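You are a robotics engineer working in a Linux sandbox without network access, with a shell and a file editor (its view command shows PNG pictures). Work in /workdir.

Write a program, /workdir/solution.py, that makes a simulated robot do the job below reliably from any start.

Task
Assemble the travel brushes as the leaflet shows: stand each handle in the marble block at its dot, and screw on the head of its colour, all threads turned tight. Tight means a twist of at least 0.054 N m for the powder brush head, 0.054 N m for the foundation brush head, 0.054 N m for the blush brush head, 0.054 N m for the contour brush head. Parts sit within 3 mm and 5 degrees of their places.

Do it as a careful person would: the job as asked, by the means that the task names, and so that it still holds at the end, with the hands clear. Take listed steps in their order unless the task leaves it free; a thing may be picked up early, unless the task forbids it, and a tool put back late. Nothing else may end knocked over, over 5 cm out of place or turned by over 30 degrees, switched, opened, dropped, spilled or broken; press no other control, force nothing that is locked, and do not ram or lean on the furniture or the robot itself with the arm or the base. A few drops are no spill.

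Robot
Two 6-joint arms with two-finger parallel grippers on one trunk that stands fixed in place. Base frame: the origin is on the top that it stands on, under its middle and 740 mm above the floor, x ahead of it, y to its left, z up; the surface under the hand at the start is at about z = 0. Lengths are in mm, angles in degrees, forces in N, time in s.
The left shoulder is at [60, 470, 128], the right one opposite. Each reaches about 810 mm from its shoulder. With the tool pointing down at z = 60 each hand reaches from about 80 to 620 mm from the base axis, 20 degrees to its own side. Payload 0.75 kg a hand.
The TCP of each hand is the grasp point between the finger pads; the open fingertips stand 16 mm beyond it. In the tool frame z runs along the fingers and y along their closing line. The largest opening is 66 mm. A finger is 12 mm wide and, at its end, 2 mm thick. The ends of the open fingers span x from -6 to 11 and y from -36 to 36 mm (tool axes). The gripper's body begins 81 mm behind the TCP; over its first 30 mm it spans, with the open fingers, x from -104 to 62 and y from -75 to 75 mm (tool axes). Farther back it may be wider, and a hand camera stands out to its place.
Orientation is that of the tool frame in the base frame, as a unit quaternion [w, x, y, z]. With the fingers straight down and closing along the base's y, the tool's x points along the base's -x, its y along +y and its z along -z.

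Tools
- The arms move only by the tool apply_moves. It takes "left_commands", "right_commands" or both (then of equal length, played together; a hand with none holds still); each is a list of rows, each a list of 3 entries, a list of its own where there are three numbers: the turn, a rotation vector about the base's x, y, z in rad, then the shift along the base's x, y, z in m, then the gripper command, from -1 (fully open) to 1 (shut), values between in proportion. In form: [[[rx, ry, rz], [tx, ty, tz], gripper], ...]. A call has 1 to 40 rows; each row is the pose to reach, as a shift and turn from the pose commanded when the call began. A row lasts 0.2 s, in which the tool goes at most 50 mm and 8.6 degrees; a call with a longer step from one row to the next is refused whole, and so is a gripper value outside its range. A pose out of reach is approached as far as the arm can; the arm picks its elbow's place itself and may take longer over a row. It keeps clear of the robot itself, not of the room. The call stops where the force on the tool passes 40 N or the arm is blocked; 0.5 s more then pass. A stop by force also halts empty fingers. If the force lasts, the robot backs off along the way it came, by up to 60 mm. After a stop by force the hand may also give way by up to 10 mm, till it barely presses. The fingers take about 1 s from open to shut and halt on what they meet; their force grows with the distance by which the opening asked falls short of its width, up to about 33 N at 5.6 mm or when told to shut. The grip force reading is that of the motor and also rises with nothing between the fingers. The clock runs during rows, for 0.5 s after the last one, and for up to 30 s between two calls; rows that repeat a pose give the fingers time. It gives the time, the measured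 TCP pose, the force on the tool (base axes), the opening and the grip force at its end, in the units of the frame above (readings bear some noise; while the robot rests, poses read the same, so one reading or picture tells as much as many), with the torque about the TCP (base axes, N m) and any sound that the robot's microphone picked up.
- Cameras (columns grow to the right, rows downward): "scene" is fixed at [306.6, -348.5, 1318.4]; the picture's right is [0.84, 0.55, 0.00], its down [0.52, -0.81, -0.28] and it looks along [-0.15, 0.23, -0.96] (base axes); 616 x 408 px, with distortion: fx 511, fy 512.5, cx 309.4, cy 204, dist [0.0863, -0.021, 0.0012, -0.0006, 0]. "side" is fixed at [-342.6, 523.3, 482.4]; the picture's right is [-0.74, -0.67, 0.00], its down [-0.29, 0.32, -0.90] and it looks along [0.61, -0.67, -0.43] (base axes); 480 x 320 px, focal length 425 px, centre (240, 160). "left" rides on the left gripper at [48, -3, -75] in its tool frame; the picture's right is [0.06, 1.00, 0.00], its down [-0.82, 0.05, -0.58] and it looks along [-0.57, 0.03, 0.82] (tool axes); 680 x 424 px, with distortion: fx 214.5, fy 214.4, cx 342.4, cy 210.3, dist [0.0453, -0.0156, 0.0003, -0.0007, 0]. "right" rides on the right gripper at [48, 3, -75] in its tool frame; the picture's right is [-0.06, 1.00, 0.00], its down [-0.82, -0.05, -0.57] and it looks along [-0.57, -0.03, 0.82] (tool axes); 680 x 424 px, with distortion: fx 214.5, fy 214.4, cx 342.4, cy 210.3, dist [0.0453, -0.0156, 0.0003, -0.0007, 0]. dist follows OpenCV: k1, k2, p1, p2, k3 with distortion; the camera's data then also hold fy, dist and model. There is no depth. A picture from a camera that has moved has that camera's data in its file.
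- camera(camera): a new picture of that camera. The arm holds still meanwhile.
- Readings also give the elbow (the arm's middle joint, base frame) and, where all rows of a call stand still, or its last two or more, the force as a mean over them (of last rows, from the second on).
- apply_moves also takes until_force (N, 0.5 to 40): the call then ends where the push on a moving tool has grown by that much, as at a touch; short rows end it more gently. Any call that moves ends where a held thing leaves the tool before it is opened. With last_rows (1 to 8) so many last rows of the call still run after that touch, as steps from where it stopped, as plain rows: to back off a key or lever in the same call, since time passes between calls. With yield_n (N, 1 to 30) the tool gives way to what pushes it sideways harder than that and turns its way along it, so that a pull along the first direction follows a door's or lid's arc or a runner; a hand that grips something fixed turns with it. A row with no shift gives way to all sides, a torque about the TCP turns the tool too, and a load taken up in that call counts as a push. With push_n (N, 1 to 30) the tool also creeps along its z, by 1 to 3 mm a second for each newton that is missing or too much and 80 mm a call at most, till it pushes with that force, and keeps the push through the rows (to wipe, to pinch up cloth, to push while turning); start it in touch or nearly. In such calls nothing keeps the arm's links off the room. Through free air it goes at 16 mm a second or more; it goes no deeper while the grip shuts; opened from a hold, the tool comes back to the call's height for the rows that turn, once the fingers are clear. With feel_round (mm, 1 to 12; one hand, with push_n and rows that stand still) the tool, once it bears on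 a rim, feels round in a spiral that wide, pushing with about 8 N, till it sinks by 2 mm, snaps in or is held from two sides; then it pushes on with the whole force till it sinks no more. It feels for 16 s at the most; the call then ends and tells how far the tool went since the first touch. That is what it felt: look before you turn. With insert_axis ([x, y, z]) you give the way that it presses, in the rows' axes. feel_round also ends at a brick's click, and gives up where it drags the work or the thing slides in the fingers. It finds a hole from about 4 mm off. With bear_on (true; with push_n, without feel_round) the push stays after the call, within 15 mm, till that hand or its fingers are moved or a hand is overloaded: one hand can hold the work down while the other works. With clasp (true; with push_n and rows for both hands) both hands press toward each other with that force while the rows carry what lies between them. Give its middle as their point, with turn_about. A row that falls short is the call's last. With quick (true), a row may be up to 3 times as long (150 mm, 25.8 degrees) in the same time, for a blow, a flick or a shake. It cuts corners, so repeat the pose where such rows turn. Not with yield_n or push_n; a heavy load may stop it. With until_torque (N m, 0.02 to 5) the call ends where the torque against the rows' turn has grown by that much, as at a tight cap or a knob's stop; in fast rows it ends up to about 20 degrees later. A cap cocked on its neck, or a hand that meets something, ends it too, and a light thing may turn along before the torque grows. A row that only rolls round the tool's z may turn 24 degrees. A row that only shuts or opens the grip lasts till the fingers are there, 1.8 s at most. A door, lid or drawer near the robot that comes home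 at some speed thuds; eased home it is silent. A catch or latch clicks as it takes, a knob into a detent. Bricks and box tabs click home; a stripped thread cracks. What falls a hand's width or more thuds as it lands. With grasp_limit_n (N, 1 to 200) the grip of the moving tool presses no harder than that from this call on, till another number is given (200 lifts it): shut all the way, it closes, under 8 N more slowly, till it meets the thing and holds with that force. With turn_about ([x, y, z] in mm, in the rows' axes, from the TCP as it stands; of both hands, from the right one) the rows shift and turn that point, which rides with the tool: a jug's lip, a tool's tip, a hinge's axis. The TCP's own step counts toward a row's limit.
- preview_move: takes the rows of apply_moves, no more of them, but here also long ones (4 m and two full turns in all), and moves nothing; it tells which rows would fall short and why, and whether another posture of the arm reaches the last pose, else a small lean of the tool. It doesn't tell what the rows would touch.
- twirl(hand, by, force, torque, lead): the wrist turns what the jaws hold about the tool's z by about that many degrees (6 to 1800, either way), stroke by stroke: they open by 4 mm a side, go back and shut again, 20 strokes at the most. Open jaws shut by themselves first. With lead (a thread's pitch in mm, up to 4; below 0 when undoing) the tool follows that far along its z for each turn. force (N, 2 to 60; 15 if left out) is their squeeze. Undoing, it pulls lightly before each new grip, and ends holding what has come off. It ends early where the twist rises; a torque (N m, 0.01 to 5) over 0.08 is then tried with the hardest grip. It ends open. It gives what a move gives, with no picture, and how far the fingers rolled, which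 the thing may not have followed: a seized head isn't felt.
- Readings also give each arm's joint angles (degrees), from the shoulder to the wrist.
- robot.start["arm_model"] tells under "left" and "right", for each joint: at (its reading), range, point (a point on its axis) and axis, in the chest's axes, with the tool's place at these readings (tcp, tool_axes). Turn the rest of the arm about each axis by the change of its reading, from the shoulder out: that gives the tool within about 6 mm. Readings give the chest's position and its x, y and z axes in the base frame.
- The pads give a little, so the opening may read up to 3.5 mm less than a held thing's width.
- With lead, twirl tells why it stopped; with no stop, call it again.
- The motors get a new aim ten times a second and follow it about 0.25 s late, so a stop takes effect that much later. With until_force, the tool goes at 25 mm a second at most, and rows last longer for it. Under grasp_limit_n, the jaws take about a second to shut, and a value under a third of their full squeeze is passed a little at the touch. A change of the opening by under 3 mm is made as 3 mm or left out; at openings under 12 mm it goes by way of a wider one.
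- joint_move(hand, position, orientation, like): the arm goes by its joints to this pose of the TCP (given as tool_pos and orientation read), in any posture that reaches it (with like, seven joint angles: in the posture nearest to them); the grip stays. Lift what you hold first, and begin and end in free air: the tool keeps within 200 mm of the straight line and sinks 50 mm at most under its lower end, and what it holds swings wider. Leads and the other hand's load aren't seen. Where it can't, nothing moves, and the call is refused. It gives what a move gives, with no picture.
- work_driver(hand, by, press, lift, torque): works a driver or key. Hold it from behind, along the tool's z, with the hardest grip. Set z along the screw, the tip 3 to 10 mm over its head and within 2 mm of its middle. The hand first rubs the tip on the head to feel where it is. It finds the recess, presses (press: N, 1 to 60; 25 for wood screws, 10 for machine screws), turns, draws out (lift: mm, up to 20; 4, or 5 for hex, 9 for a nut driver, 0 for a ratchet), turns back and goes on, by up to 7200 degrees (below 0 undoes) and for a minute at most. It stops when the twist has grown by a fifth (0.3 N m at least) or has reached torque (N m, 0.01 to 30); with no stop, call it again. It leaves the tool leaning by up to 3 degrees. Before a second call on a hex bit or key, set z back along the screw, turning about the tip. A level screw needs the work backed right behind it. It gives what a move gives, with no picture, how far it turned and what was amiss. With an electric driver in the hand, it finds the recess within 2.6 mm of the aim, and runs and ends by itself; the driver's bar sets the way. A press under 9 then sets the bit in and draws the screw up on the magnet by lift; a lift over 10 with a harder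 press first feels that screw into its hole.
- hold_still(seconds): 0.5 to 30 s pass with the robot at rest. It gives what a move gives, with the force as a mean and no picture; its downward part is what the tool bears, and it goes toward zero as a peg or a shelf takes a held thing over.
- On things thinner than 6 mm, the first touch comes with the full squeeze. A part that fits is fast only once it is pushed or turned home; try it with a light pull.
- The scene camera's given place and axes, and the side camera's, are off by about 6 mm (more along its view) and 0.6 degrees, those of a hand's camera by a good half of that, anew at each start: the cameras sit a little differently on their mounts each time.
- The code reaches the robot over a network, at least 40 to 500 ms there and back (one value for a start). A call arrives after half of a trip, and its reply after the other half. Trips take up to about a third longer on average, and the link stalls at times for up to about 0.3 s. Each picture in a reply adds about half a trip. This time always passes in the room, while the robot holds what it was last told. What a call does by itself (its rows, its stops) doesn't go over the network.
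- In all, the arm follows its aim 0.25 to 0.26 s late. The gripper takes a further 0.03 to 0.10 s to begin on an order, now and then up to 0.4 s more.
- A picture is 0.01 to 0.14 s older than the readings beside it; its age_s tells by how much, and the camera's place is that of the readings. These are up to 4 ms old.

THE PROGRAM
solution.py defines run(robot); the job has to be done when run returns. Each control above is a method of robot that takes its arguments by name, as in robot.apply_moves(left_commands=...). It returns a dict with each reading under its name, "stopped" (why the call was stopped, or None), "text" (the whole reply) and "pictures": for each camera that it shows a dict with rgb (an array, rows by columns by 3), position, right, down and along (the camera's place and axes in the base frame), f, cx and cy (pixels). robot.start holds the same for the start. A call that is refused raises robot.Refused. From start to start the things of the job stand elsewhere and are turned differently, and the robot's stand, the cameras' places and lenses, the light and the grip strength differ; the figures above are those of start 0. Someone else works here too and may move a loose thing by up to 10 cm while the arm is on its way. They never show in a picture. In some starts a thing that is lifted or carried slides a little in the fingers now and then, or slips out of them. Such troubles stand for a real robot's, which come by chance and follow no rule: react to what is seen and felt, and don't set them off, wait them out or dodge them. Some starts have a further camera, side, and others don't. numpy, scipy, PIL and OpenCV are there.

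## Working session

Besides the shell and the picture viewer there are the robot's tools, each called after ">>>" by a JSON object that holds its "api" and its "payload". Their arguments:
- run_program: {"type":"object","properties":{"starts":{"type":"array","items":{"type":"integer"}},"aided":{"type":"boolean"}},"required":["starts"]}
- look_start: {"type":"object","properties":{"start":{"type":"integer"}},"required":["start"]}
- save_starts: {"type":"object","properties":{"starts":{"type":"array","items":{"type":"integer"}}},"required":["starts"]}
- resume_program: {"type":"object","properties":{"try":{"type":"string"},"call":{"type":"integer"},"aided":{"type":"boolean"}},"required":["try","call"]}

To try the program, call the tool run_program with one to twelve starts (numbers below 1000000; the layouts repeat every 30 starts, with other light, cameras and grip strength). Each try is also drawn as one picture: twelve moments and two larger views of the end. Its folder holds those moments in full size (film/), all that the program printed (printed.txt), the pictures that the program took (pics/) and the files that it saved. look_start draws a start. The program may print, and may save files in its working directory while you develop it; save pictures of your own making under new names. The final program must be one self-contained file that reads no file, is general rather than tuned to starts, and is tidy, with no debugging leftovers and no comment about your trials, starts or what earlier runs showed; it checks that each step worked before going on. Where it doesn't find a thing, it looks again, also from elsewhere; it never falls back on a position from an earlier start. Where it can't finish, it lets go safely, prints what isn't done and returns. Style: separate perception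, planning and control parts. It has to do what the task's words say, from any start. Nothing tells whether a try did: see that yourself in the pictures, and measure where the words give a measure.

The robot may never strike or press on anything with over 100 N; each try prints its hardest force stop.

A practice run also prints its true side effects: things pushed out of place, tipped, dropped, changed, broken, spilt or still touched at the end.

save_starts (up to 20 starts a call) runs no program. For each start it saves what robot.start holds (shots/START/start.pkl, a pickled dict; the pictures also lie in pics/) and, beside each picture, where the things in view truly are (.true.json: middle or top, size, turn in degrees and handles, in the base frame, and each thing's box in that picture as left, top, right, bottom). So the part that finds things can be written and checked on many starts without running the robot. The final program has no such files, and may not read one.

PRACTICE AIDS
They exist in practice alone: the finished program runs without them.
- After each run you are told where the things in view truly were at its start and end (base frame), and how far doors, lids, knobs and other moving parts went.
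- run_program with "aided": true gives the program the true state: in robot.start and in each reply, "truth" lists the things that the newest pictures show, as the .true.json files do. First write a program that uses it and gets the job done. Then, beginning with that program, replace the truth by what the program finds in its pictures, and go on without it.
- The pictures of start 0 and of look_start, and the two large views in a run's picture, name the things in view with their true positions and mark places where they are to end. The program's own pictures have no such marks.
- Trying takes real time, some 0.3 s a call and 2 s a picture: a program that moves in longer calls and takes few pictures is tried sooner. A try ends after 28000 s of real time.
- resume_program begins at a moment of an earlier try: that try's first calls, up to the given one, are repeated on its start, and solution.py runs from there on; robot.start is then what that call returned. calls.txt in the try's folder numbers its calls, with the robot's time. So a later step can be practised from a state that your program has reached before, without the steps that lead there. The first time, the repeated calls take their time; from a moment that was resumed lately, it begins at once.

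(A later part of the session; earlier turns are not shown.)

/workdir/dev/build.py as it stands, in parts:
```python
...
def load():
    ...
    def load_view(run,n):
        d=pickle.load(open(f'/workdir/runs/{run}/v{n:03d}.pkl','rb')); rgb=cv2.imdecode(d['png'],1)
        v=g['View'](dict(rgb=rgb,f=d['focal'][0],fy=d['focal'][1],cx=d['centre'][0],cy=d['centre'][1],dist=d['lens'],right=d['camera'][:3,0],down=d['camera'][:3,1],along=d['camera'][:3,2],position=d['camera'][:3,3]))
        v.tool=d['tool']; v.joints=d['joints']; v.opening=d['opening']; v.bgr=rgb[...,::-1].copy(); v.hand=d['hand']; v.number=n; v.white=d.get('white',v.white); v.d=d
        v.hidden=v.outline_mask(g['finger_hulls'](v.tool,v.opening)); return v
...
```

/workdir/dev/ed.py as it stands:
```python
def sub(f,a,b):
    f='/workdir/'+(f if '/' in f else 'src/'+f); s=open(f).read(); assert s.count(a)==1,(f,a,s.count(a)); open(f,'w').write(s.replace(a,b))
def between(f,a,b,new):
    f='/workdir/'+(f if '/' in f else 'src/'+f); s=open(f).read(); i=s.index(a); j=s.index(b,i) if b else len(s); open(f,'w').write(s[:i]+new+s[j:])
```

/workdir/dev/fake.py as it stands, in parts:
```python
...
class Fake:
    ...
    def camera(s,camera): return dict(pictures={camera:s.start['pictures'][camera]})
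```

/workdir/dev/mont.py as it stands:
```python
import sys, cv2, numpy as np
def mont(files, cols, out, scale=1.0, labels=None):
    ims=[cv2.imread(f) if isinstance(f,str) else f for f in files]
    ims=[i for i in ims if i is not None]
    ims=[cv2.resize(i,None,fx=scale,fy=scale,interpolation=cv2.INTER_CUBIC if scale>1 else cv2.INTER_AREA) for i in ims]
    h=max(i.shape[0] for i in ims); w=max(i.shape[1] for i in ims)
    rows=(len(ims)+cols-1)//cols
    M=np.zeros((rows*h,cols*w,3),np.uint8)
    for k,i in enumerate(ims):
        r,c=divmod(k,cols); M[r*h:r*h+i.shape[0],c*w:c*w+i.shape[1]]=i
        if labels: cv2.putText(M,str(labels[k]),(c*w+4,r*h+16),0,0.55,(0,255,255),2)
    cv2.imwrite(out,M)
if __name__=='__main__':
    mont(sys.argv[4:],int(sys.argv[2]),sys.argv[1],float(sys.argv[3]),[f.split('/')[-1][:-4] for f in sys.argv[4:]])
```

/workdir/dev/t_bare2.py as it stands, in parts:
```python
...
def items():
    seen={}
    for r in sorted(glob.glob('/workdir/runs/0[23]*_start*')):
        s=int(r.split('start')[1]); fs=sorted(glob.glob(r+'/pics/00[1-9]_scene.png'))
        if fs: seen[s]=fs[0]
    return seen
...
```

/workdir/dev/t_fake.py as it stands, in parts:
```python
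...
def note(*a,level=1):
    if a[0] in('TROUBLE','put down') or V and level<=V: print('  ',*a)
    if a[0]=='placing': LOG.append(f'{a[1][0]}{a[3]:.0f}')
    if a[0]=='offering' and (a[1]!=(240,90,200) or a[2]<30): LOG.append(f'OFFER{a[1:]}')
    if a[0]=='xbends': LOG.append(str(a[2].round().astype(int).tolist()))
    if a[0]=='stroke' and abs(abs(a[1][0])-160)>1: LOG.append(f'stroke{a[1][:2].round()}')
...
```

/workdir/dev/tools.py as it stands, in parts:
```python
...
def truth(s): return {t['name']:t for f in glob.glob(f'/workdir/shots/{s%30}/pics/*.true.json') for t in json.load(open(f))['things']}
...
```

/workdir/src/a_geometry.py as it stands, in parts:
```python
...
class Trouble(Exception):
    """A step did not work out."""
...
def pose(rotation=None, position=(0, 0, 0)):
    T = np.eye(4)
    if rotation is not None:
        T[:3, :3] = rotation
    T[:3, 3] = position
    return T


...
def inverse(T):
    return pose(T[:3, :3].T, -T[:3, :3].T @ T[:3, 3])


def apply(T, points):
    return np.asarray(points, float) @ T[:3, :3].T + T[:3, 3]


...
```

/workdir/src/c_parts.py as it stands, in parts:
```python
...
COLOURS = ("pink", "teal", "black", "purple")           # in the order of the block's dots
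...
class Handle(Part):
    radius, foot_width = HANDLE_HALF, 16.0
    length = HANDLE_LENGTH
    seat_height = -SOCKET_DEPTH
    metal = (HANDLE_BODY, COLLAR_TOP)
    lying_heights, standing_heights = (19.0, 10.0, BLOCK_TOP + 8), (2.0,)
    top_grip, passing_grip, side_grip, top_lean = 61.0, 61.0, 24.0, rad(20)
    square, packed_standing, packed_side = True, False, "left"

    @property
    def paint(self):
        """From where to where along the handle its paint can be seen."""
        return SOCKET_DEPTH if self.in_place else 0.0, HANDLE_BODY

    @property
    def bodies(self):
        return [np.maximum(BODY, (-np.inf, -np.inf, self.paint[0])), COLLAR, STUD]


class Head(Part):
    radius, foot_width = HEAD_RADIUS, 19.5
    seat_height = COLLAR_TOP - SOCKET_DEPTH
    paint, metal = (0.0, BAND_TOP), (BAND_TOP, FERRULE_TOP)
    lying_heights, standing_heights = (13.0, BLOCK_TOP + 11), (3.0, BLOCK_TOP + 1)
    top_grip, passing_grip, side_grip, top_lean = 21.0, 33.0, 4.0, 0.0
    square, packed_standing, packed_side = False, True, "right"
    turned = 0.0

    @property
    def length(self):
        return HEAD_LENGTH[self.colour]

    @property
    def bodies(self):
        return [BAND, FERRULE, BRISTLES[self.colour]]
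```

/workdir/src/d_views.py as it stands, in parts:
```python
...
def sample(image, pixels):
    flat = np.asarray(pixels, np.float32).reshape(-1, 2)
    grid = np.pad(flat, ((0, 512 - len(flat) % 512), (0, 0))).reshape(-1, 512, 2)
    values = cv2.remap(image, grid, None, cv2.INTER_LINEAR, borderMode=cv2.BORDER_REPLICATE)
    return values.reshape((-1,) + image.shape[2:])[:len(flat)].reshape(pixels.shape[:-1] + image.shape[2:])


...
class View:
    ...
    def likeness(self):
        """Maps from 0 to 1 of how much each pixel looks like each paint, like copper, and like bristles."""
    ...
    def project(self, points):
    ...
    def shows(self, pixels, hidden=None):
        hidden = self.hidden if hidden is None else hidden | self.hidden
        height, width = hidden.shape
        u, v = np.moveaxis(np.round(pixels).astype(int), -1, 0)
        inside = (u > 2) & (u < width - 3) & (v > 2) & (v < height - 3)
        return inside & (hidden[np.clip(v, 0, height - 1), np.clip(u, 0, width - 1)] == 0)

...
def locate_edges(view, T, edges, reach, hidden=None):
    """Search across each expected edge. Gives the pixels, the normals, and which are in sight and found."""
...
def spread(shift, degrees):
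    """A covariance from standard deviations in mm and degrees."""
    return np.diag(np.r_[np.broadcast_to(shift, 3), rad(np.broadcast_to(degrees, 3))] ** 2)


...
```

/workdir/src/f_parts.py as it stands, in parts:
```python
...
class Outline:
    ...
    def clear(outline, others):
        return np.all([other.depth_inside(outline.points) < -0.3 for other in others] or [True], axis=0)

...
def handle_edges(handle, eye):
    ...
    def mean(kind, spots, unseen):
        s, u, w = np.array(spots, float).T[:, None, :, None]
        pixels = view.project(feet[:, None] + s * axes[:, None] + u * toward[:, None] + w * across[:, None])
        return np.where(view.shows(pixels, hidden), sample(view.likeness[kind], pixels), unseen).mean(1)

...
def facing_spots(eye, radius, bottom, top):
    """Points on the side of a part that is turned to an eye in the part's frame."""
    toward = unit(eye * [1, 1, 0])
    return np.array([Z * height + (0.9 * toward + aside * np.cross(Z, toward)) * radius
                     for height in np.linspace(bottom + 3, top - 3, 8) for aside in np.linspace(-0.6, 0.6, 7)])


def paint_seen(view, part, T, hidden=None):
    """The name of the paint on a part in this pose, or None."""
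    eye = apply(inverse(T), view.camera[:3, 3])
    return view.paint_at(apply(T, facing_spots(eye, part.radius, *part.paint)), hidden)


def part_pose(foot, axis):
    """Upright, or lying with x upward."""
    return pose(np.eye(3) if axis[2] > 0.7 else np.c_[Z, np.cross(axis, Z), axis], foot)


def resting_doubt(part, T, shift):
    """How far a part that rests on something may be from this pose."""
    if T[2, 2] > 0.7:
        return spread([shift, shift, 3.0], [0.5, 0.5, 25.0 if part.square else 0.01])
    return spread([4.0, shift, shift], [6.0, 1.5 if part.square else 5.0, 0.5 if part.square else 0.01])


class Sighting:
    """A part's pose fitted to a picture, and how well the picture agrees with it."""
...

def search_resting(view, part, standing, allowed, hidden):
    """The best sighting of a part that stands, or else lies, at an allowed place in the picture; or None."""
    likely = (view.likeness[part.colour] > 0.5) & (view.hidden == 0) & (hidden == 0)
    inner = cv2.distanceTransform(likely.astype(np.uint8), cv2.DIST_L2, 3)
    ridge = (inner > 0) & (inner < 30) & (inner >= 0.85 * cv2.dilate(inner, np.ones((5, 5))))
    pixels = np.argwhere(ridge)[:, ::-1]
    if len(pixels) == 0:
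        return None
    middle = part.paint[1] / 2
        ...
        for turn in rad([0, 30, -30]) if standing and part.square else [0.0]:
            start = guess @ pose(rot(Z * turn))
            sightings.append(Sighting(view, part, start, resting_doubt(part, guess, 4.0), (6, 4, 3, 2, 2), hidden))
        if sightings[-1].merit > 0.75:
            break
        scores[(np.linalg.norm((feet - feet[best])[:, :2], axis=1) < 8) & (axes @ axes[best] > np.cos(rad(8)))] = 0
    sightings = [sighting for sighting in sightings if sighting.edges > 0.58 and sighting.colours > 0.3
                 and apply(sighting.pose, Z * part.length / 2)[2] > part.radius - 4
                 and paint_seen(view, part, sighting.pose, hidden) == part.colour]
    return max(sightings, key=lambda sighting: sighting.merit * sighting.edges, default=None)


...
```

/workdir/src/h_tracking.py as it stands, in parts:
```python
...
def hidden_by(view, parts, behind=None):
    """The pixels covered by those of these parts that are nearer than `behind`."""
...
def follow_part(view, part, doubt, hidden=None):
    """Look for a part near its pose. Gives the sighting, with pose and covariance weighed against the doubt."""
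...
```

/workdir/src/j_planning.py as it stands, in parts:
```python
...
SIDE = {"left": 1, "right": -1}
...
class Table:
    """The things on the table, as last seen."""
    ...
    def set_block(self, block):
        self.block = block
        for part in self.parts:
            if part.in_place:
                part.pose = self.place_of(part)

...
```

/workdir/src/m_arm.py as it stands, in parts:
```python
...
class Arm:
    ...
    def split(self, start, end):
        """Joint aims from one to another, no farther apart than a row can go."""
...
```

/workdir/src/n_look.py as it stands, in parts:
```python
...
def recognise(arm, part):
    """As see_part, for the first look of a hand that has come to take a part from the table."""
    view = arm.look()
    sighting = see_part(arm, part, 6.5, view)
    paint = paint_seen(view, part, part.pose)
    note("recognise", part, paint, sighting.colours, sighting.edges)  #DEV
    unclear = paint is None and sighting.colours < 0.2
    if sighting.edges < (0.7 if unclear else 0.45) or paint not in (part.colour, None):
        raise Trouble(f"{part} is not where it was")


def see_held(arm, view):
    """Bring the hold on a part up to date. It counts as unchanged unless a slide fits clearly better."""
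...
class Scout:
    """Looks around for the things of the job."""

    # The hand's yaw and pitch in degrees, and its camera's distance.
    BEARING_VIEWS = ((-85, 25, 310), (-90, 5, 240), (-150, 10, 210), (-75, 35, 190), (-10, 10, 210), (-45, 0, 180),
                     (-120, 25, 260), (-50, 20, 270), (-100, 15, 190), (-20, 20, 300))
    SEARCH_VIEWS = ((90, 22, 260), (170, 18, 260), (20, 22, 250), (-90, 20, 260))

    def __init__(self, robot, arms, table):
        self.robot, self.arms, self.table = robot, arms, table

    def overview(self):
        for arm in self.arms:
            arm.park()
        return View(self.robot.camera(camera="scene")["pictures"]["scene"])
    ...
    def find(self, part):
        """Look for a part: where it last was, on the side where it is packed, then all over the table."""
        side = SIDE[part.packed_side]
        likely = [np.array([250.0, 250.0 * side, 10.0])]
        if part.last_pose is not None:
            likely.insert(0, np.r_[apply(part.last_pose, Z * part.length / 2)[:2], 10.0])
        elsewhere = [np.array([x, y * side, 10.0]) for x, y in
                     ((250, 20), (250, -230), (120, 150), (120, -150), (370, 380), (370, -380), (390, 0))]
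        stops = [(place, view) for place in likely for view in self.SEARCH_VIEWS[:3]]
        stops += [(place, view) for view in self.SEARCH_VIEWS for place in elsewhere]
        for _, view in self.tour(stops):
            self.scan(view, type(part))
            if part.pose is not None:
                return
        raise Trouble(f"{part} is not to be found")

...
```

```bash
cd /workdir && python3 - <<'E'
import pickle,numpy as np
R=pickle.load(open('dev/dir2.pkl','rb'))
A=[(r[4][0]*r[4][1]-r[4][2]*r[4][3],r[:4],np.round(r[4][:4],2)) for r in R if r[4] is not None]
A.sort(key=lambda a:a[0])
for a in A[:12]: print(round(a[0],2),a[1],a[2])
E
cat > dev/t_dir3.py <<'E'
import sys,glob,pickle,numpy as np
sys.path.insert(0,'/workdir/dev')
import build,cv2
g=build.load(); g['note']=lambda *a,**k:None; globals().update({k:v for k,v in g.items() if not k.startswith('__')})
np.set_printoptions(precision=2,suppress=True,linewidth=200)
S=g['Sighting']; log=[]
class Spy(S):
    def __init__(s,*a,**k): S.__init__(s,*a,**k); log.append(s)
g['Sighting']=Spy
for a in sys.argv[1:]:
    st,n=a.split(':'); run='043_start'+st; true,tags=pickle.load(open(f'/workdir/runs/{run}/truth.pkl','rb'))
    v=load_view(run,int(n)); table=Table(); table.set_block(v.d['block']); h=table.handles['black']; log.clear()
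    s=search_resting(v,h,False,table.may_hold,hidden_by(v,[]))
    print(a,'found' if s else 'MISS', [(round(float(np.linalg.norm((apply(x.pose,Z*35)-apply(true['black'],Z*35))[:2]))),round(float(x.pose[:3,2]@true['black'][:3,2]),1),round(x.edges,2),round(float(x.colours),2),paint_seen(v,h,x.pose)) for x in log][:6])
    h.pose=true['black']; t=follow_part(v,h,resting_doubt(h,h.pose,3.)+spread(6.5,.8))
    eye=apply(inverse(t.pose),v.camera[:3,3]); px=v.project(apply(t.pose,facing_spots(eye,8,0,70)))
    print('   true',round(t.edges,2),round(float(t.colours),2),paint_seen(v,h,t.pose),np.median(sample(v.tones,px),axis=0),'black',sample(v.likeness['black'],px).mean().round(2))
E
python3 dev/t_dir3.py 116:14 116:17 116:18 116:16 113:14 113:18 110:19 110:14 110:15 110:21 44:14 44:15 44:18 44:19 27:14 27:15 59:14 62:15 59:21
```

```text
0.02 ('043_start110', 19, 'search', 'black') [0.86 0.37 0.95 0.31]
0.02 ('043_start110', 17, 'search', 'black') [0.69 0.14 0.61 0.11]
0.05 ('043_start59', 14, 'search', 'black') [0.54 0.29 0.71 0.15]
0.05 ('043_start44', 16, 'search', 'black') [0.88 0.26 0.86 0.2 ]
0.06 ('043_start110', 18, 'search', 'pink') [0.76 0.31 0.59 0.3 ]
0.06 ('043_start110', 20, 'search', 'pink') [0.69 0.35 0.59 0.3 ]
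0.06 ('043_start21', 14, 'search', 'black') [0.59 0.21 0.5  0.12]
0.07 ('043_start113', 13, 'search', 'black') [0.81 0.19 0.64 0.12]
0.08 ('043_start110', 20, 'search', 'black') [0.79 0.23 0.72 0.14]
0.08 ('043_start110', 13, 'search', 'black') [1.   0.14 0.72 0.08]
0.1 ('043_start118', 21, 'search', 'teal') [0.75 0.5  0.76 0.37]
0.1 ('043_start44', 14, 'search', 'black') [0.67 0.31 0.52 0.21]
116:14 MISS [(10, 1.0, 0.31, 0.47, 'black'), (2, 1.0, 0.26, 0.49, 'black'), (2, 1.0, 0.28, 0.47, 'black'), (8, 1.0, 0.32, 0.17, 'black'), (7, 1.0, 0.24, 0.36, 'black'), (8, 0.9, 0.25, 0.31, 'black')]
   true 0.43 0.47 black [ 0.06 -0.05 -1.08] black 0.71
116:17 MISS [(3, 1.0, 0.32, 0.86, 'black'), (3, 1.0, 0.43, 0.83, 'black'), (2, 1.0, 0.33, 0.68, 'black'), (6, 1.0, 0.35, 0.45, 'black'), (5, 1.0, 0.25, 0.81, 'black'), (0, 0.9, 0.26, 0.42, 'black')]
   true 0.42 0.88 black [ 0.04 -0.04 -1.37] black 0.95
116:18 MISS [(4, 1.0, 0.63, 0.23, 'black'), (5, 1.0, 0.29, 0.52, 'black'), (3, 1.0, 0.28, 0.39, 'black'), (4, 1.0, 0.42, 0.52, 'black'), (6, 1.0, 0.25, 0.48, 'black'), (231, -0.6, 0.38, 0.13, None)]
   true 0.56 0.51 black [-0.02  0.04 -1.  ] black 0.6
116:16 MISS [(3, 1.0, 0.43, 0.54, 'black'), (9, 1.0, 0.4, 0.53, 'black'), (6, 1.0, 0.32, 0.3, 'black'), (13, 1.0, 0.65, 0.2, 'black'), (3, 1.0, 0.4, 0.53, 'black'), (24, 0.5, 0.23, 0.44, 'black')]
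   true 0.76 0.54 black [ 0.03 -0.01 -1.36] black 0.95
113:14 MISS [(10, 1.0, 0.35, 0.44, 'black'), (11, 1.0, 0.39, 0.45, 'black'), (10, 1.0, 0.17, 0.45, 'black'), (10, 1.0, 0.34, 0.39, 'black'), (19, 1.0, 0.42, 0.45, 'black')]
   true 0.53 0.36 black [ 0.    0.01 -0.91] black 0.53
113:18 MISS [(12, 1.0, 0.54, 0.52, 'black'), (13, 1.0, 0.41, 0.55, 'black'), (8, 1.0, 0.25, 0.49, 'black'), (16, 1.0, 0.34, 0.47, 'black')]
   true 0.6 0.51 black [-0.01  0.03 -0.95] black 0.54
110:19 found [(6, 1.0, 0.84, 0.37, 'black'), (6, 1.0, 0.85, 0.37, 'black'), (5, 1.0, 0.86, 0.37, 'black'), (7, 1.0, 0.22, 0.42, 'black'), (7, -1.0, 0.95, 0.31, 'black'), (2, 1.0, 0.21, 0.31, 'black')]
   true 0.86 0.37 black [ 0.01  0.02 -1.45] black 1.0
110:14 MISS [(25, 0.4, 0.34, 0.48, 'black'), (32, 0.4, 0.35, 0.39, 'black'), (25, 0.3, 0.31, 0.43, 'black'), (28, 0.5, 0.43, 0.41, 'black'), (32, 0.4, 0.37, 0.41, 'black'), (22, 0.4, 0.35, 0.38, 'black')]
   true 0.87 0.25 None [ 0.06 -0.03 -1.55] black 0.89
110:15 MISS [(239, 1.0, 0.04, 0.26, 'black'), (231, 1.0, 0.08, 0.24, 'black'), (244, 0.8, 0.06, 0.25, 'black'), (262, 0.2, 0.14, 0.25, 'black'), (275, 0.2, 0.16, 0.18, 'black'), (233, 0.8, 0.03, 0.18, 'black')]
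   true 0.85 0.25 None [ 0.04 -0.01 -1.36] black 0.57
110:21 MISS [(5, 1.0, 0.75, 0.63, 'black'), (9, 1.0, 0.61, 0.63, 'black'), (1, 1.0, 0.3, 0.68, 'black'), (1, 1.0, 0.46, 0.6, 'black'), (10, 1.0, 0.6, 0.67, 'black'), (3, -1.0, 0.15, 0.24, 'black')]
   true 0.73 0.63 black [ 0.02  0.01 -1.32] black 0.78
44:14 MISS [(7, 1.0, 0.36, 0.43, None), (17, 1.0, 0.43, 0.43, None), (19, 0.4, 0.34, 0.29, None), (4, 1.0, 0.35, 0.35, None), (26, 0.4, 0.36, 0.27, None), (19, 1.0, 0.26, 0.38, None)]
   true 0.67 0.31 None [ 0.03 -0.01 -1.15] black 0.98
44:15 MISS [(287, -0.3, 0.11, 0.29, 'black'), (295, -0.4, 0.12, 0.34, 'black'), (283, 0.5, 0.26, 0.16, 'black'), (260, 0.9, 0.14, 0.29, 'black'), (251, 0.9, 0.12, 0.29, 'black'), (297, 0.5, 0.16, 0.08, 'black')]
   true 0.8 0.34 None [ 0.03 -0.03 -1.26] black 0.93
44:18 MISS [(18, 1.0, 0.33, 0.33, None), (11, 1.0, 0.4, 0.37, 'black'), (10, 1.0, 0.41, 0.38, 'black'), (9, 1.0, 0.38, 0.32, None), (14, 0.9, 0.28, 0.16, None), (6, 0.9, 0.26, 0.12, None)]
   true 0.75 0.26 black [-0.    0.03 -0.77] black 0.47
44:19 MISS [(5, 1.0, 0.92, 0.52, None), (6, 1.0, 0.26, 0.54, None), (9, 1.0, 0.31, 0.58, None), (8, 1.0, 0.32, 0.5, None), (5, 1.0, 0.92, 0.52, None), (262, 1.0, 0.15, 0.29, 'black')]
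   true 0.92 0.52 None [ 0.03 -0.02 -1.3 ] black 0.87
27:14 MISS [(20, 1.0, 0.33, 0.67, 'black'), (10, 1.0, 0.28, 0.48, 'black'), (6, 1.0, 0.27, 0.46, 'black'), (15, 1.0, 0.28, 0.36, 'black'), (7, 1.0, 0.31, 0.41, 'black'), (16, 1.0, 0.22, 0.43, 'black')]
   true 0.71 0.59 black [-0.01  0.01 -0.94] black 0.66
27:15 MISS [(9, 1.0, 0.31, 0.82, 'black'), (21, 1.0, 0.55, 0.34, 'black'), (5, 1.0, 0.31, 0.42, 'black'), (13, 1.0, 0.2, 0.66, 'black'), (6, 1.0, 0.2, 0.15, 'black'), (9, 1.0, 0.16, 0.38, 'black')]
   true 0.66 0.38 black [ 0.01 -0.01 -1.25] black 0.72
59:14 MISS [(7, 1.0, 0.39, 0.4, 'black'), (9, 1.0, 0.39, 0.49, 'black'), (18, 1.0, 0.3, 0.41, 'black'), (14, 1.0, 0.25, 0.17, 'black'), (19, 0.9, 0.26, 0.43, 'black'), (14, 1.0, 0.39, 0.54, 'black')]
   true 0.54 0.29 black [-0.01  0.03 -1.01] black 0.63
62:15 MISS [(10, 1.0, 0.34, 0.98, 'black'), (2, 1.0, 0.26, 0.58, 'black'), (7, 1.0, 0.3, 0.66, 'black'), (1, 1.0, 0.39, 0.12, 'black'), (4, 1.0, 0.23, 0.43, 'black'), (277, 1.0, 0.23, 0.24, 'black')]
   true 0.67 0.69 black [ 0.04 -0.03 -1.34] black 0.97
59:21 MISS [(14, 1.0, 0.65, 0.83, 'black'), (15, 1.0, 0.65, 0.84, 'black'), (7, 1.0, 0.36, 0.98, 'black'), (16, 1.0, 0.65, 0.86, 'black'), (20, 1.0, 0.25, 0.5, 'black'), (10, 1.0, 0.68, 0.19, 'black')]
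   true 0.68 0.91 black [ 0.02 -0.   -1.43] black 1.0
```

```bash
cd /workdir && cat > dev/t_dir4.py <<'E'
import sys,glob,pickle,numpy as np
sys.path.insert(0,'/workdir/dev')
import build,cv2
from mont import mont
g=build.load(); g['note']=lambda *a,**k:None; globals().update({k:v for k,v in g.items() if not k.startswith('__')})
ims=[];labs=[]
for a in sys.argv[1:]:
    st,n=a.split(':'); run='043_start'+st; true,tags=pickle.load(open(f'/workdir/runs/{run}/truth.pkl','rb'))
    v=load_view(run,int(n)); h=Handle('black')
    h.pose=true['black']; t=follow_part(v,h,resting_doubt(h,h.pose,3.)+spread(6.5,.8))
    e=handle_edges(h,apply(inverse(t.pose),v.camera[:3,3])); at,nor,ins,found=locate_edges(v,t.pose,e,2)
    px=v.project(apply(t.pose,e.points)); c=px.mean(0).astype(int); K=4
    pad=cv2.copyMakeBorder(v.bgr,60,60,60,60,0); im=cv2.resize(pad[c[1]:c[1]+120,c[0]:c[0]+120],None,fx=K,fy=K,interpolation=cv2.INTER_CUBIC)
    im=(255*(im/255.)**.7).astype(np.uint8)
    for p,q,f in zip(px,at,found):
        P=lambda p: tuple(((p-c+60+.5)*K).astype(int))
        cv2.circle(im,P(p),1,(0,255,0),-1)
        if f: cv2.circle(im,P(q),1,(0,0,255),-1)
    ims.append(im); labs.append(a+' %.2f'%t.edges)
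mont(ims,3,'/workdir/view/m.png',1,labs)
E
python3 dev/t_dir4.py 116:14 116:17 116:18 113:14 62:15 59:21
```

```text
(no output)
```

View /workdir/view/m.png

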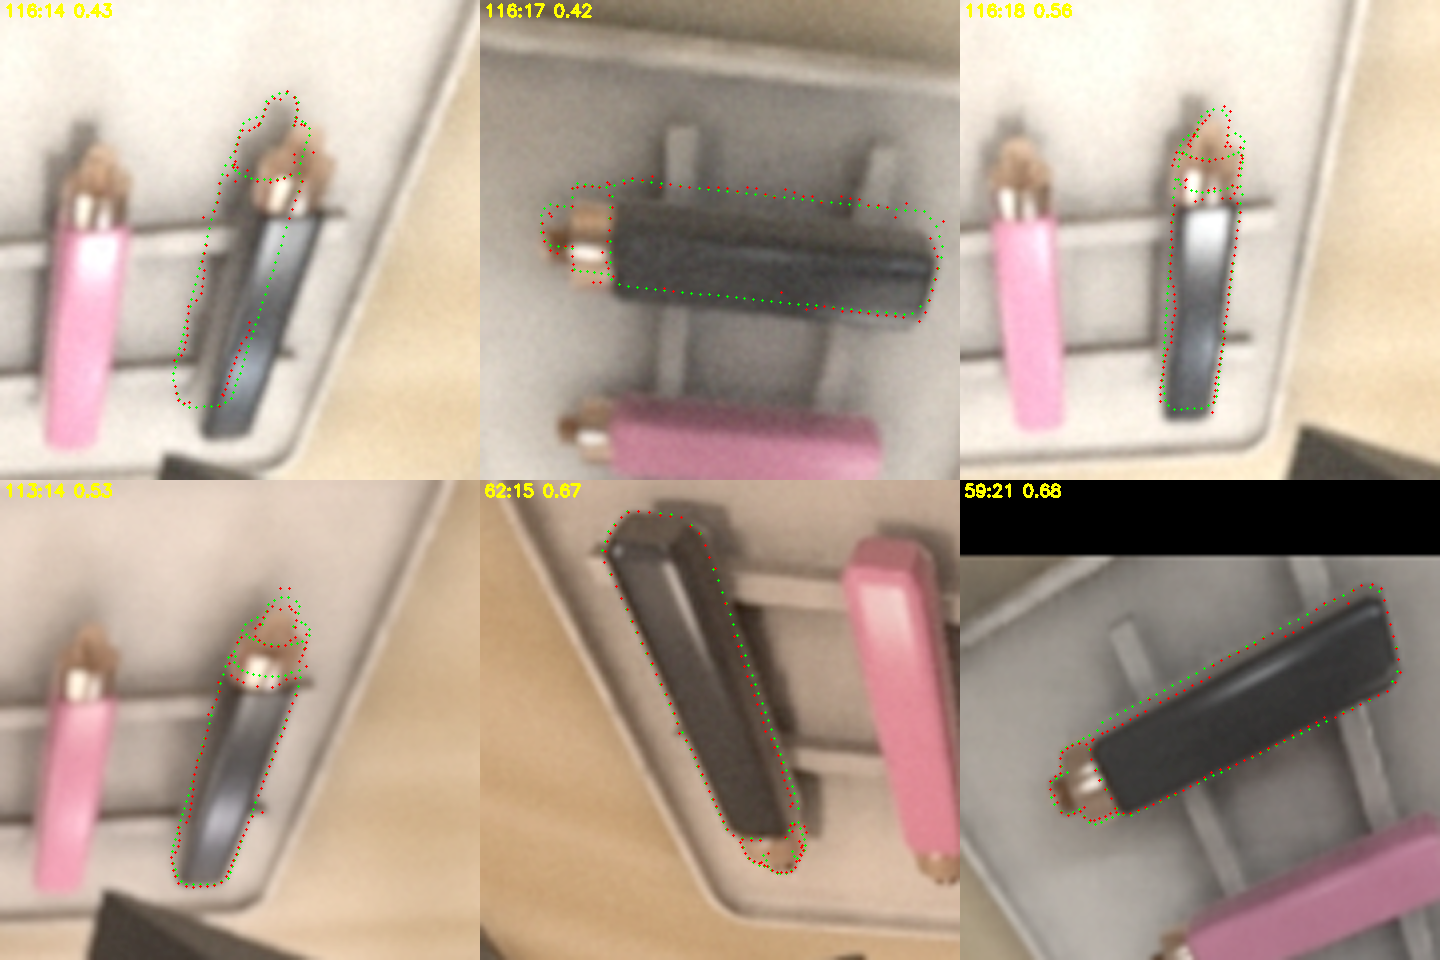

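```bash
cd /workdir && cat > dev/t_dir5.py <<'E'
import sys,glob,pickle,numpy as np
sys.path.insert(0,'/workdir/dev')
import build,cv2
from multiprocessing import Pool
cv2.setNumThreads(1)
g=build.load(); g['note']=lambda *a,**k:None; globals().update({k:v for k,v in g.items() if not k.startswith('__')})
def flip(T): return part_pose(apply(T,Z*70),-T[:3,2])
def tones(v,h,T):
    eye=apply(inverse(T),v.camera[:3,3]); out=[]
    for a,b in ((69,81),(-11,1)):
        px=v.project(apply(T,facing_spots(eye,h.radius,a,b))); ok=v.shows(px)
        out.append(sample(v.tones,px)[ok] if ok.mean()>.5 else None)
    return out
def one(run):
    true,tags=pickle.load(open(f'/workdir/runs/{run}/truth.pkl','rb')); out=[]
    for n,tag in tags.items():
        v=load_view(run,n)
        for c in COLOURS:
            if tag!='search' and c!='black': continue
            h=Handle(c); h.pose=true[c]
            if v.shows(v.project(apply(h.pose,[Z*0,Z*35,Z*70]))).mean()<.6: continue
            a=follow_part(v,h,resting_doubt(h,h.pose,3.)+spread(6.5,.8))
            if a.edges<.45: continue
            a=Sighting(v,h,a.pose,resting_doubt(h,a.pose,2.),(3,2,2))
            f=flip(a.pose); b=Sighting(v,h,f,resting_doubt(h,f,2.),(4,3,2,2))
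            out.append((run,n,tag,c,tones(v,h,a.pose),tones(v,h,b.pose)))
    return out
if __name__=='__main__':
    runs=[r.split('/')[-1] for r in sorted(glob.glob('/workdir/runs/043_*'))]
    R=sum(Pool(2).map(one,runs),[]); pickle.dump(R,open('/workdir/dev/dir5.pkl','wb'))
E
OMP_NUM_THREADS=1 python3 dev/t_dir5.py; python3 - <<'E'
import pickle,numpy as np
np.set_printoptions(precision=2,suppress=True,linewidth=200)
R=pickle.load(open('/workdir/dev/dir5.pkl','rb'))
cues={'min70':lambda t:np.percentile(np.minimum(t[:,0],-t[:,1]),70),
 'min+':lambda t:np.percentile(np.minimum(t[:,0],-2*t[:,1]),70),
 'r-b':lambda t:np.percentile(t[:,0]-t[:,1],70),
 'r*[b<]':lambda t:np.percentile(np.where(t[:,1]<-0.08,t[:,0],0),70),
 'mean':lambda t:np.mean(np.clip(np.minimum(t[:,0],-t[:,1]),0,1))}
for name,f in cues.items():
    print(name)
    for c in ('black','teal','pink','purple'):
        d=lambda p: f(p[0])-f(p[1]) if p[0] is not None and p[1] is not None else np.nan
        A=np.array([(d(r[4]),d(r[5])) for r in R if r[3]==c])
        print('  ',c,np.isnan(A).sum(0),'true',np.nanpercentile(A[:,0],[0,3,50,100]),'rev',np.nanpercentile(A[:,1],[0,50,97,100]))
E
```

```text
min70
   black [12 10] true [0.06 0.1  0.15 0.23] rev [-0.23 -0.15 -0.1  -0.09]
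   teal [10 11] true [0.03 0.08 0.13 0.39] rev [-0.43 -0.13 -0.07 -0.06]
   pink [4 4] true [0.01 0.06 0.15 0.37] rev [-0.36 -0.15 -0.02  0.01]
   purple [4 4] true [0.04 0.07 0.14 0.35] rev [-0.48 -0.14 -0.09  0.  ]
min+
   black [12 10] true [0.1  0.11 0.19 0.27] rev [-0.27 -0.19 -0.12 -0.1 ]
   teal [10 11] true [0.09 0.11 0.17 0.42] rev [-0.43 -0.17 -0.11 -0.11]
   pink [4 4] true [0.03 0.11 0.18 0.52] rev [-0.53 -0.18 -0.06 -0.02]
   purple [4 4] true [0.1  0.12 0.18 0.56] rev [-0.83 -0.19 -0.11 -0.03]
r-b
   black [12 10] true [0.18 0.23 0.34 0.47] rev [-0.47 -0.34 -0.23 -0.2 ]
   teal [10 11] true [0.11 0.18 0.29 0.64] rev [-0.61 -0.29 -0.18 -0.16]
   pink [4 4] true [0.01 0.06 0.29 0.48] rev [-0.49 -0.29 -0.04  0.  ]
   purple [4 4] true [0.15 0.2  0.32 0.51] rev [-0.51 -0.32 -0.21 -0.08]
r*[b<]
   black [12 10] true [0.15 0.17 0.23 0.32] rev [-0.32 -0.23 -0.18 -0.15]
   teal [10 11] true [0.09 0.13 0.2  0.27] rev [-0.29 -0.19 -0.14 -0.13]
   pink [4 4] true [0.   0.17 0.23 0.32] rev [-0.32 -0.22 -0.06  0.  ]
   purple [4 4] true [0.11 0.16 0.22 0.31] rev [-0.31 -0.22 -0.16  0.  ]
mean
   black [12 10] true [0.03 0.07 0.12 0.22] rev [-0.22 -0.12 -0.07 -0.06]
   teal [10 11] true [0.02 0.06 0.1  0.22] rev [-0.17 -0.11 -0.06 -0.04]
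   pink [4 4] true [0.01 0.04 0.11 0.23] rev [-0.2  -0.12  0.    0.02]
   purple [4 4] true [0.01 0.05 0.1  0.21] rev [-0.2  -0.11 -0.05  0.01]
```

```bash
cd /workdir && python3 - <<'E'
import sys; sys.path.insert(0,'dev')
from ed import sub
sub('f_parts.py','''def part_pose(foot, axis):''','''def copper_lead(view, part, T, hidden=None):
    """How much more coppery the part's metal looks in this pose than what lies beyond its paint's other end."""
    def coppery(bottom, top):
        pixels = view.project(apply(T, facing_spots(eye, part.radius, bottom - 1, top + 3)))
        shown = view.shows(pixels, hidden)
        red, blue, _ = sample(view.tones, pixels)[shown].T
        return np.percentile(np.minimum(red, -2 * blue), 70) if shown.mean() > 0.5 else 0.1

    eye = apply(inverse(T), view.camera[:3, 3])
    return coppery(*part.metal) - coppery(part.metal[0] - part.metal[1] - 2, -2)


def part_pose(foot, axis):''')
sub('f_parts.py','''def search_resting(view''','''def end_for_end(view, part):
    """A lying part fitted the other way round, with its paint where it is."""
    T = part_pose(apply(part.pose, Z * part.paint[1]), -part.pose[:3, 2])
    return Sighting(view, part, T, resting_doubt(part, T, 2.0), (4, 3, 2, 2))


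def search_resting(view''')
sub('f_parts.py','''                 and paint_seen(view, part, sighting.pose, hidden) == part.colour]''','''                 and paint_seen(view, part, sighting.pose, hidden) == part.colour
                 and (standing or copper_lead(view, part, sighting.pose, hidden) > 0)]''')
sub('n_look.py','''    if sighting.edges < (0.7 if unclear else 0.45) or paint not in (part.colour, None):
        raise Trouble(f"{part} is not where it was")
''','''    if sighting.edges < (0.7 if unclear else 0.45) or paint not in (part.colour, None):
        raise Trouble(f"{part} is not where it was")
    if not part.standing and end_for_end(view, part).merit > sighting.merit:
        raise Trouble(f"{part} lies the other way round")
''')
E
time OMP_NUM_THREADS=1 python3 dev/t_dir.py black,teal,pink,purple | sort -k2,2 -s
```

```text
5    bla 89/85   -       88/81   70/59   95/68   93/93   77/99   92/66   94/99  
5    pin 97/74   86/99   75/99   85/99   91/82   67/94   93/99   95/69   87/99  
5    pur 93/68   74/99   91/99   85/99   85/90   86/94   95/97   88/78   91/87  
5    tea 71/69   82/96   94/97   70/92   82/65   92/72   -       70/68   -      
12   bla 92/90   86/45   72/68   -       97/66   83/91   86/91   98/75   91/99  
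21   bla 90/60   -       81/44   -       83/98   -       90/95   78/99   67/98  
27   bla -       -       -       88/88   58/32   83/71   81/87   77/98  
44   bla -       -       -       -       83/95   -       -       91/86   -      
59   bla -       -       81/48   -       84/93   58/53   90/98   86/97   -      
62   bla -       67/64   -       -       92/96   91/49   59/76   76/99   94/96  
12   pin 89/76   86/98   92/97   90/94   88/69   73/99   76/99   93/74   83/99  
21   pin 80/99   65/53   85/99   75/96   86/99   83/52   67/97   85/99   83/90  
27   pin 86/98   60/74   64/96   89/81   88/89   87/99   86/90   66/99  
44   pin 82/76   -       -       -       90/99   85/59   90/71   82/87   85/91  
59   pin 79/99   66/94   91/99   86/99   84/99   81/65   75/99   79/99   90/99  
62   pin 93/99   78/86   68/88   85/97   91/97   72/80   90/90   92/95   61/99  
12   pur 95/73   78/99   77/91   78/86   91/72   90/98   83/92   93/61   82/92  
21   pur 84/99   79/55   76/99   75/81   88/89   70/59   83/99   89/96   94/89  
27   pur 90/95   84/59   91/99   94/81   82/75   80/99   91/73   89/99  
44   pur 90/96   86/57   94/70   93/52   95/96   83/64   83/93   88/93   89/84  
59   pur 89/99   68/68   77/99   79/98   90/99   66/87   94/99   90/99   96/85  
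62   pur 95/99   65/94   89/99   86/81   96/97   83/98   78/99   94/92   90/99  
12   tea 70/69   90/99   88/83   -       79/62   87/61   91/32   69/59   66/77  
21   tea 92/95   78/51   86/99   77/91   66/77   66/51   88/99   80/66   89/85  
27   tea 86/74   82/65   87/99   70/66   84/88   94/99   92/67   91/99  
44   tea 86/91   67/87   84/86   92/82   59/54   79/53   88/99   79/88   96/75  
59   tea 86/99   85/64   92/99   86/96   67/86   72/54   94/99   91/87   90/80  
62   tea 92/82   83/92   79/99   85/95   64/93   90/90   83/99   93/70   93/99  
107  bla 89/61   90/67   78/83   -       92/56   76/89   92/92   93/62   96/72  
110  bla -       -       -       -       60/36   82/42   85/36   65/46   -      
113  bla -       -       63/53   -       85/66   -       89/85   77/61   68/95  
116  bla -       -       61/64   -       -       -       86/74   76/97   70/99  
118  bla 97/68   90/81   80/99   60/33   98/49   82/93   92/99   99/56   91/95  
107  pin 91/67   78/99   90/99   84/89   89/74   66/95   89/99   91/64   87/71  
110  pin 58/88   73/83   70/60   90/79   67/53   77/30   85/70   67/34   82/97  
113  pin 88/91   59/31   90/99   86/99   91/80   71/87   66/99   87/84   76/99  
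116  pin 81/99   -       87/80   86/89   84/83   -       80/84   83/79   87/96  
118  pin 92/65   76/96   91/99   94/88   90/64   -       86/96   93/62   86/90  
107  pur 92/65   69/99   95/88   -       86/68   80/99   -       91/67   93/64  
110  pur 72/53   70/41   91/67   84/84   85/41   72/32   89/59   80/36   92/83  
113  pur 88/83   65/87   81/99   92/90   89/70   63/63   85/99   89/81   90/99  
116  pur 87/81   77/46   80/93   81/81   92/72   66/53   91/98   92/69   91/78  
118  pur 92/65   -       91/97   -       87/72   93/63   98/31   84/59   89/96  
107  tea 84/62   84/99   -       -       68/52   90/99   -       87/61   83/48  
110  tea 86/50   69/48   90/56   79/76   90/46   64/81   88/61   64/87   93/67  
113  tea 90/81   63/87   80/99   87/86   69/78   73/38   91/99   87/61   90/78  
116  tea 90/64   58/87   84/79   77/69   63/67   70/58   91/80   90/66   96/76  
118  tea 84/65   93/61   98/31   -       70/68   89/72   68/30   81/61   73/52  
[(('black', '-'), 37), (('black', 'ok'), 70), (('pink', '-'), 6), (('pink', 'ok'), 101), (('purple', '-'), 4), (('purple', 'ok'), 103), (('teal', '-'), 7), (('teal', 'ok'), 100)]
real	1m20.467s
user	2m25.663s
sys	0m11.274s
```

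```bash
cd /workdir && cat > dev/t_dir6.py <<'E'
import sys,glob,pickle,numpy as np,os
sys.path.insert(0,'/workdir/dev')
import build,cv2
from multiprocessing import Pool
cv2.setNumThreads(1)
g=build.load(); g['note']=lambda *a,**k:None; globals().update({k:v for k,v in g.items() if not k.startswith('__')})
def one(run):
    out=[]
    for f in sorted(glob.glob(f'/workdir/runs/{run}/v*.pkl')):
        n=int(f[-7:-4]); d=pickle.load(open(f,'rb')); v=None
        for kind,c,P,doubt,inp in d.get('parts',[]):
            if P is None or inp or P[2,2]>.7 or P[2,3]>50: continue
            p=g[kind](c); p.pose=P
            if str(p)==d['held']: continue
            dist=np.linalg.norm(p.middle-d['camera'][:3,3])
            if dist>330: continue
            tray=kind=='Handle' and 16<P[2,3]<24
            if tray and (dist>190 or np.linalg.norm(apply(inverse(d['tool']),p.middle)[1])>8): continue
            v=v or load_view(run,n)
            if v.shows(v.project(apply(P,[Z*0,Z*p.length/2,Z*p.metal[1]]))).mean()<.6: continue
            s=follow_part(v,p,doubt+spread(3,.4))
            if s.edges<.5: continue
            p.pose=s.pose; r=end_for_end(v,p); lead=copper_lead(v,p,s.pose)
            p.pose=r.pose; back=end_for_end(v,p)
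            out.append((run,n,kind,c,tray,dist,d['opening'],lead,copper_lead(v,p,r.pose),s.merit,r.merit,back.merit))
    return out
if __name__=='__main__':
    runs=[r.split('/')[-1] for p in ('034','036') for r in sorted(glob.glob(f'/workdir/runs/{p}_*'))]
    R=sum(Pool(2).map(one,runs),[]); pickle.dump(R,open('/workdir/dev/dir6.pkl','wb'))
    np.set_printoptions(precision=2,suppress=True,linewidth=200)
    for kind,tray in (('Handle',True),('Handle',False),('Head',False)):
        for near in (True,False):
            S=[r for r in R if r[2]==kind and r[4]==tray and (r[5]<190)==near and (not near or r[6]>60)]
            if not S: continue
            A=np.array([r[7:] for r in S]); q=lambda x: np.percentile(x,[0,5,25,50,100])
            print(kind,'tray' if tray else 'table','near' if near else 'far',len(A),'lead',q(A[:,0]),'revlead',q(-A[:,1]),'dMerit',q(A[:,2]-A[:,3]),'back',q(A[:,4]-A[:,3]))
            print('    ',[(r[0][9:],r[1],r[3],round(float(r[7]),2),round(float(r[9]-r[10]),2)) for r in S if r[7]<0.01 or (near and r[9]-r[10]<.05)][:14])
E
time OMP_NUM_THREADS=1 python3 dev/t_dir6.py
```

```text
Handle tray near 81 lead [0.14 0.18 0.19 0.2  0.24] revlead [0.12 0.18 0.19 0.2  0.25] dMerit [0.23 0.34 0.4  0.48 0.74] back [0.25 0.34 0.39 0.47 0.74]
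     []
Handle table near 18 lead [0.07 0.1  0.12 0.15 0.23] revlead [0.07 0.08 0.12 0.14 0.22] dMerit [0.06 0.1  0.32 0.44 0.73] back [0.07 0.07 0.36 0.51 0.7 ]
     []
Handle table far 14 lead [0.06 0.09 0.12 0.13 0.22] revlead [0.06 0.08 0.13 0.13 0.22] dMerit [-0.01  0.01  0.11  0.17  0.66] back [0.01 0.02 0.12 0.17 0.66]
     []
Head table near 6 lead [0.07 0.08 0.1  0.13 0.16] revlead [0.08 0.08 0.1  0.13 0.17] dMerit [0.49 0.54 0.7  0.76 0.88] back [0.51 0.54 0.64 0.72 0.86]
     []
real	0m24.311s
user	0m38.843s
sys	0m2.498s
```

```bash
cd /workdir && python3 - <<'E'
import sys; sys.path.insert(0,'dev')
from ed import sub
sub('f_parts.py','''def end_for_end(view, part):
    """A lying part fitted the other way round, with its paint where it is."""
    T = part_pose(apply(part.pose, Z * part.paint[1]), -part.pose[:3, 2])
    return Sighting(view, part, T, resting_doubt(part, T, 2.0), (4, 3, 2, 2))


''','')
sub('n_look.py','''end_for_end(view, part).merit > sighting.merit:''','''copper_lead(view, part, part.pose) < 0:''')
sub('n_look.py','''    note("recognise", part, paint, sighting.colours, sighting.edges)  #DEV''','''    note("recognise", part, paint, sighting.colours, sighting.edges, "lead", copper_lead(view, part, part.pose))  #DEV''')
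sub('f_parts.py','''    """How much more coppery the part's metal looks in this pose than what lies beyond its paint's other end."""''','''    """How much more coppery it looks at the part's metal than beyond its foot; below 0 if the pose is end for end."""''')
sub('c_parts.py','''    square, packed_standing, packed_side = True, False, "left"''','''    square, packed_standing, packed_aside, search_distance = True, False, 230.0, 300.0''')
sub('c_parts.py','''    square, packed_standing, packed_side = False, True, "right"''','''    square, packed_standing, packed_aside, search_distance = False, True, -250.0, 260.0''')
sub('n_look.py','''    SEARCH_VIEWS = ((90, 22, 260), (170, 18, 260), (20, 22, 250), (-90, 20, 260))''','''    SEARCH_ANGLES = ((90, 21), (170, 18), (20, 22), (-90, 20))''')
sub('n_look.py','''        side = SIDE[part.packed_side]
        likely = [np.array([250.0, 250.0 * side, 10.0])]
''','''        side = np.sign(part.packed_aside)
        likely = [np.array([250.0, part.packed_aside, 10.0])]
''')
sub('n_look.py','''        stops = [(place, view) for place in likely for view in self.SEARCH_VIEWS[:3]]
        stops += [(place, view) for view in self.SEARCH_VIEWS for place in elsewhere]
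''','''        views = [(yaw, pitch, part.search_distance) for yaw, pitch in self.SEARCH_ANGLES]
        stops = [(place, view) for place in likely for view in views[:3]]
        stops += [(place, view) for view in views for place in elsewhere]
''')
E
grep -n "packed_side\|SEARCH_VIEWS\|SIDE\b" src/*.py; grep -n "camera" runs/042_start113/calls.txt | wc -l; ls runs/042_start113/pics | grep png | sed -n 20,82p | tr '\n' ' '; grep -n "def vantage" -A22 src/j_planning.py
```

```text
src/j_planning.py:5:SIDE = {"left": 1, "right": -1}
src/j_planning.py:107:            side = SIDE[self.arm.hand]
src/k_grips.py:50:    side, hold = SIDE[giver.hand], giver.hold
src/m_arm.py:196:            side = SIDE[self.hand]
src/n_look.py:105:        table, side, views, whites = self.table, SIDE[arm.hand], [], []
136
044_left.png 048_left.png 050_left.png 056_left.png 060_left.png 063_right.png 065_right.png 067_right.png 073_right.png 077_right.png 080_right.png 082_right.png 095_right.png 100_left.png 102_left.png 106_left.png 110_left.png 112_right.png 114_right.png 117_right.png 125_right.png 131_right.png 133_right.png 136_right.png 150_right.png 154_left.png 156_left.png 163_left.png 167_left.png 169_right.png 171_right.png 173_right.png 183_right.png 187_right.png 189_right.png 191_right.png 203_right.png 207_left.png 210_left.png 213_left.png 215_left.png 217_left.png 222_left.png 226_left.png 228_right.png 230_right.png 232_right.png 240_right.png 243_left.png 245_right.png 247_right.png 250_right.png 256_scene.png 258_left.png 263_left.png 265_left.png 268_left.png 270_left.png 275_left.png 278_left.png 280_right.png 282_right.png 285_right.png 200:    def vantage(self, target, yaw, pitch, distance):
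201-        """The posture whose camera sees the target clear of the fingers, or None."""
202-        R = downward(yaw, pitch)
203-        q = self.posture(pose(R, target - R @ (np.array([48.0, 0, -75]) + unit([-0.25, 0, 1]) * distance)))
204-        fit = q is not None and q[2] > LEAST_BEND + rad(8) and self.clearance(q, self.shape())[0] >= 20.0
205-        return q if fit else None
```

```bash
cd /workdir && python3 - <<'E'
import cv2,sys
sys.path.insert(0,'dev')
from mont import mont
ns=['213_left','215_left','217_left','222_left','226_left','228_right','230_right','232_right','240_right','243_left','245_right','247_right','250_right','258_left','263_left']
ims=[cv2.imread(f'runs/042_start113/pics/{n}.png')[0:290,140:540] for n in ns]
mont(ims,4,'view/m.png',1.0,ns)
E
```

```text
(no output)
```

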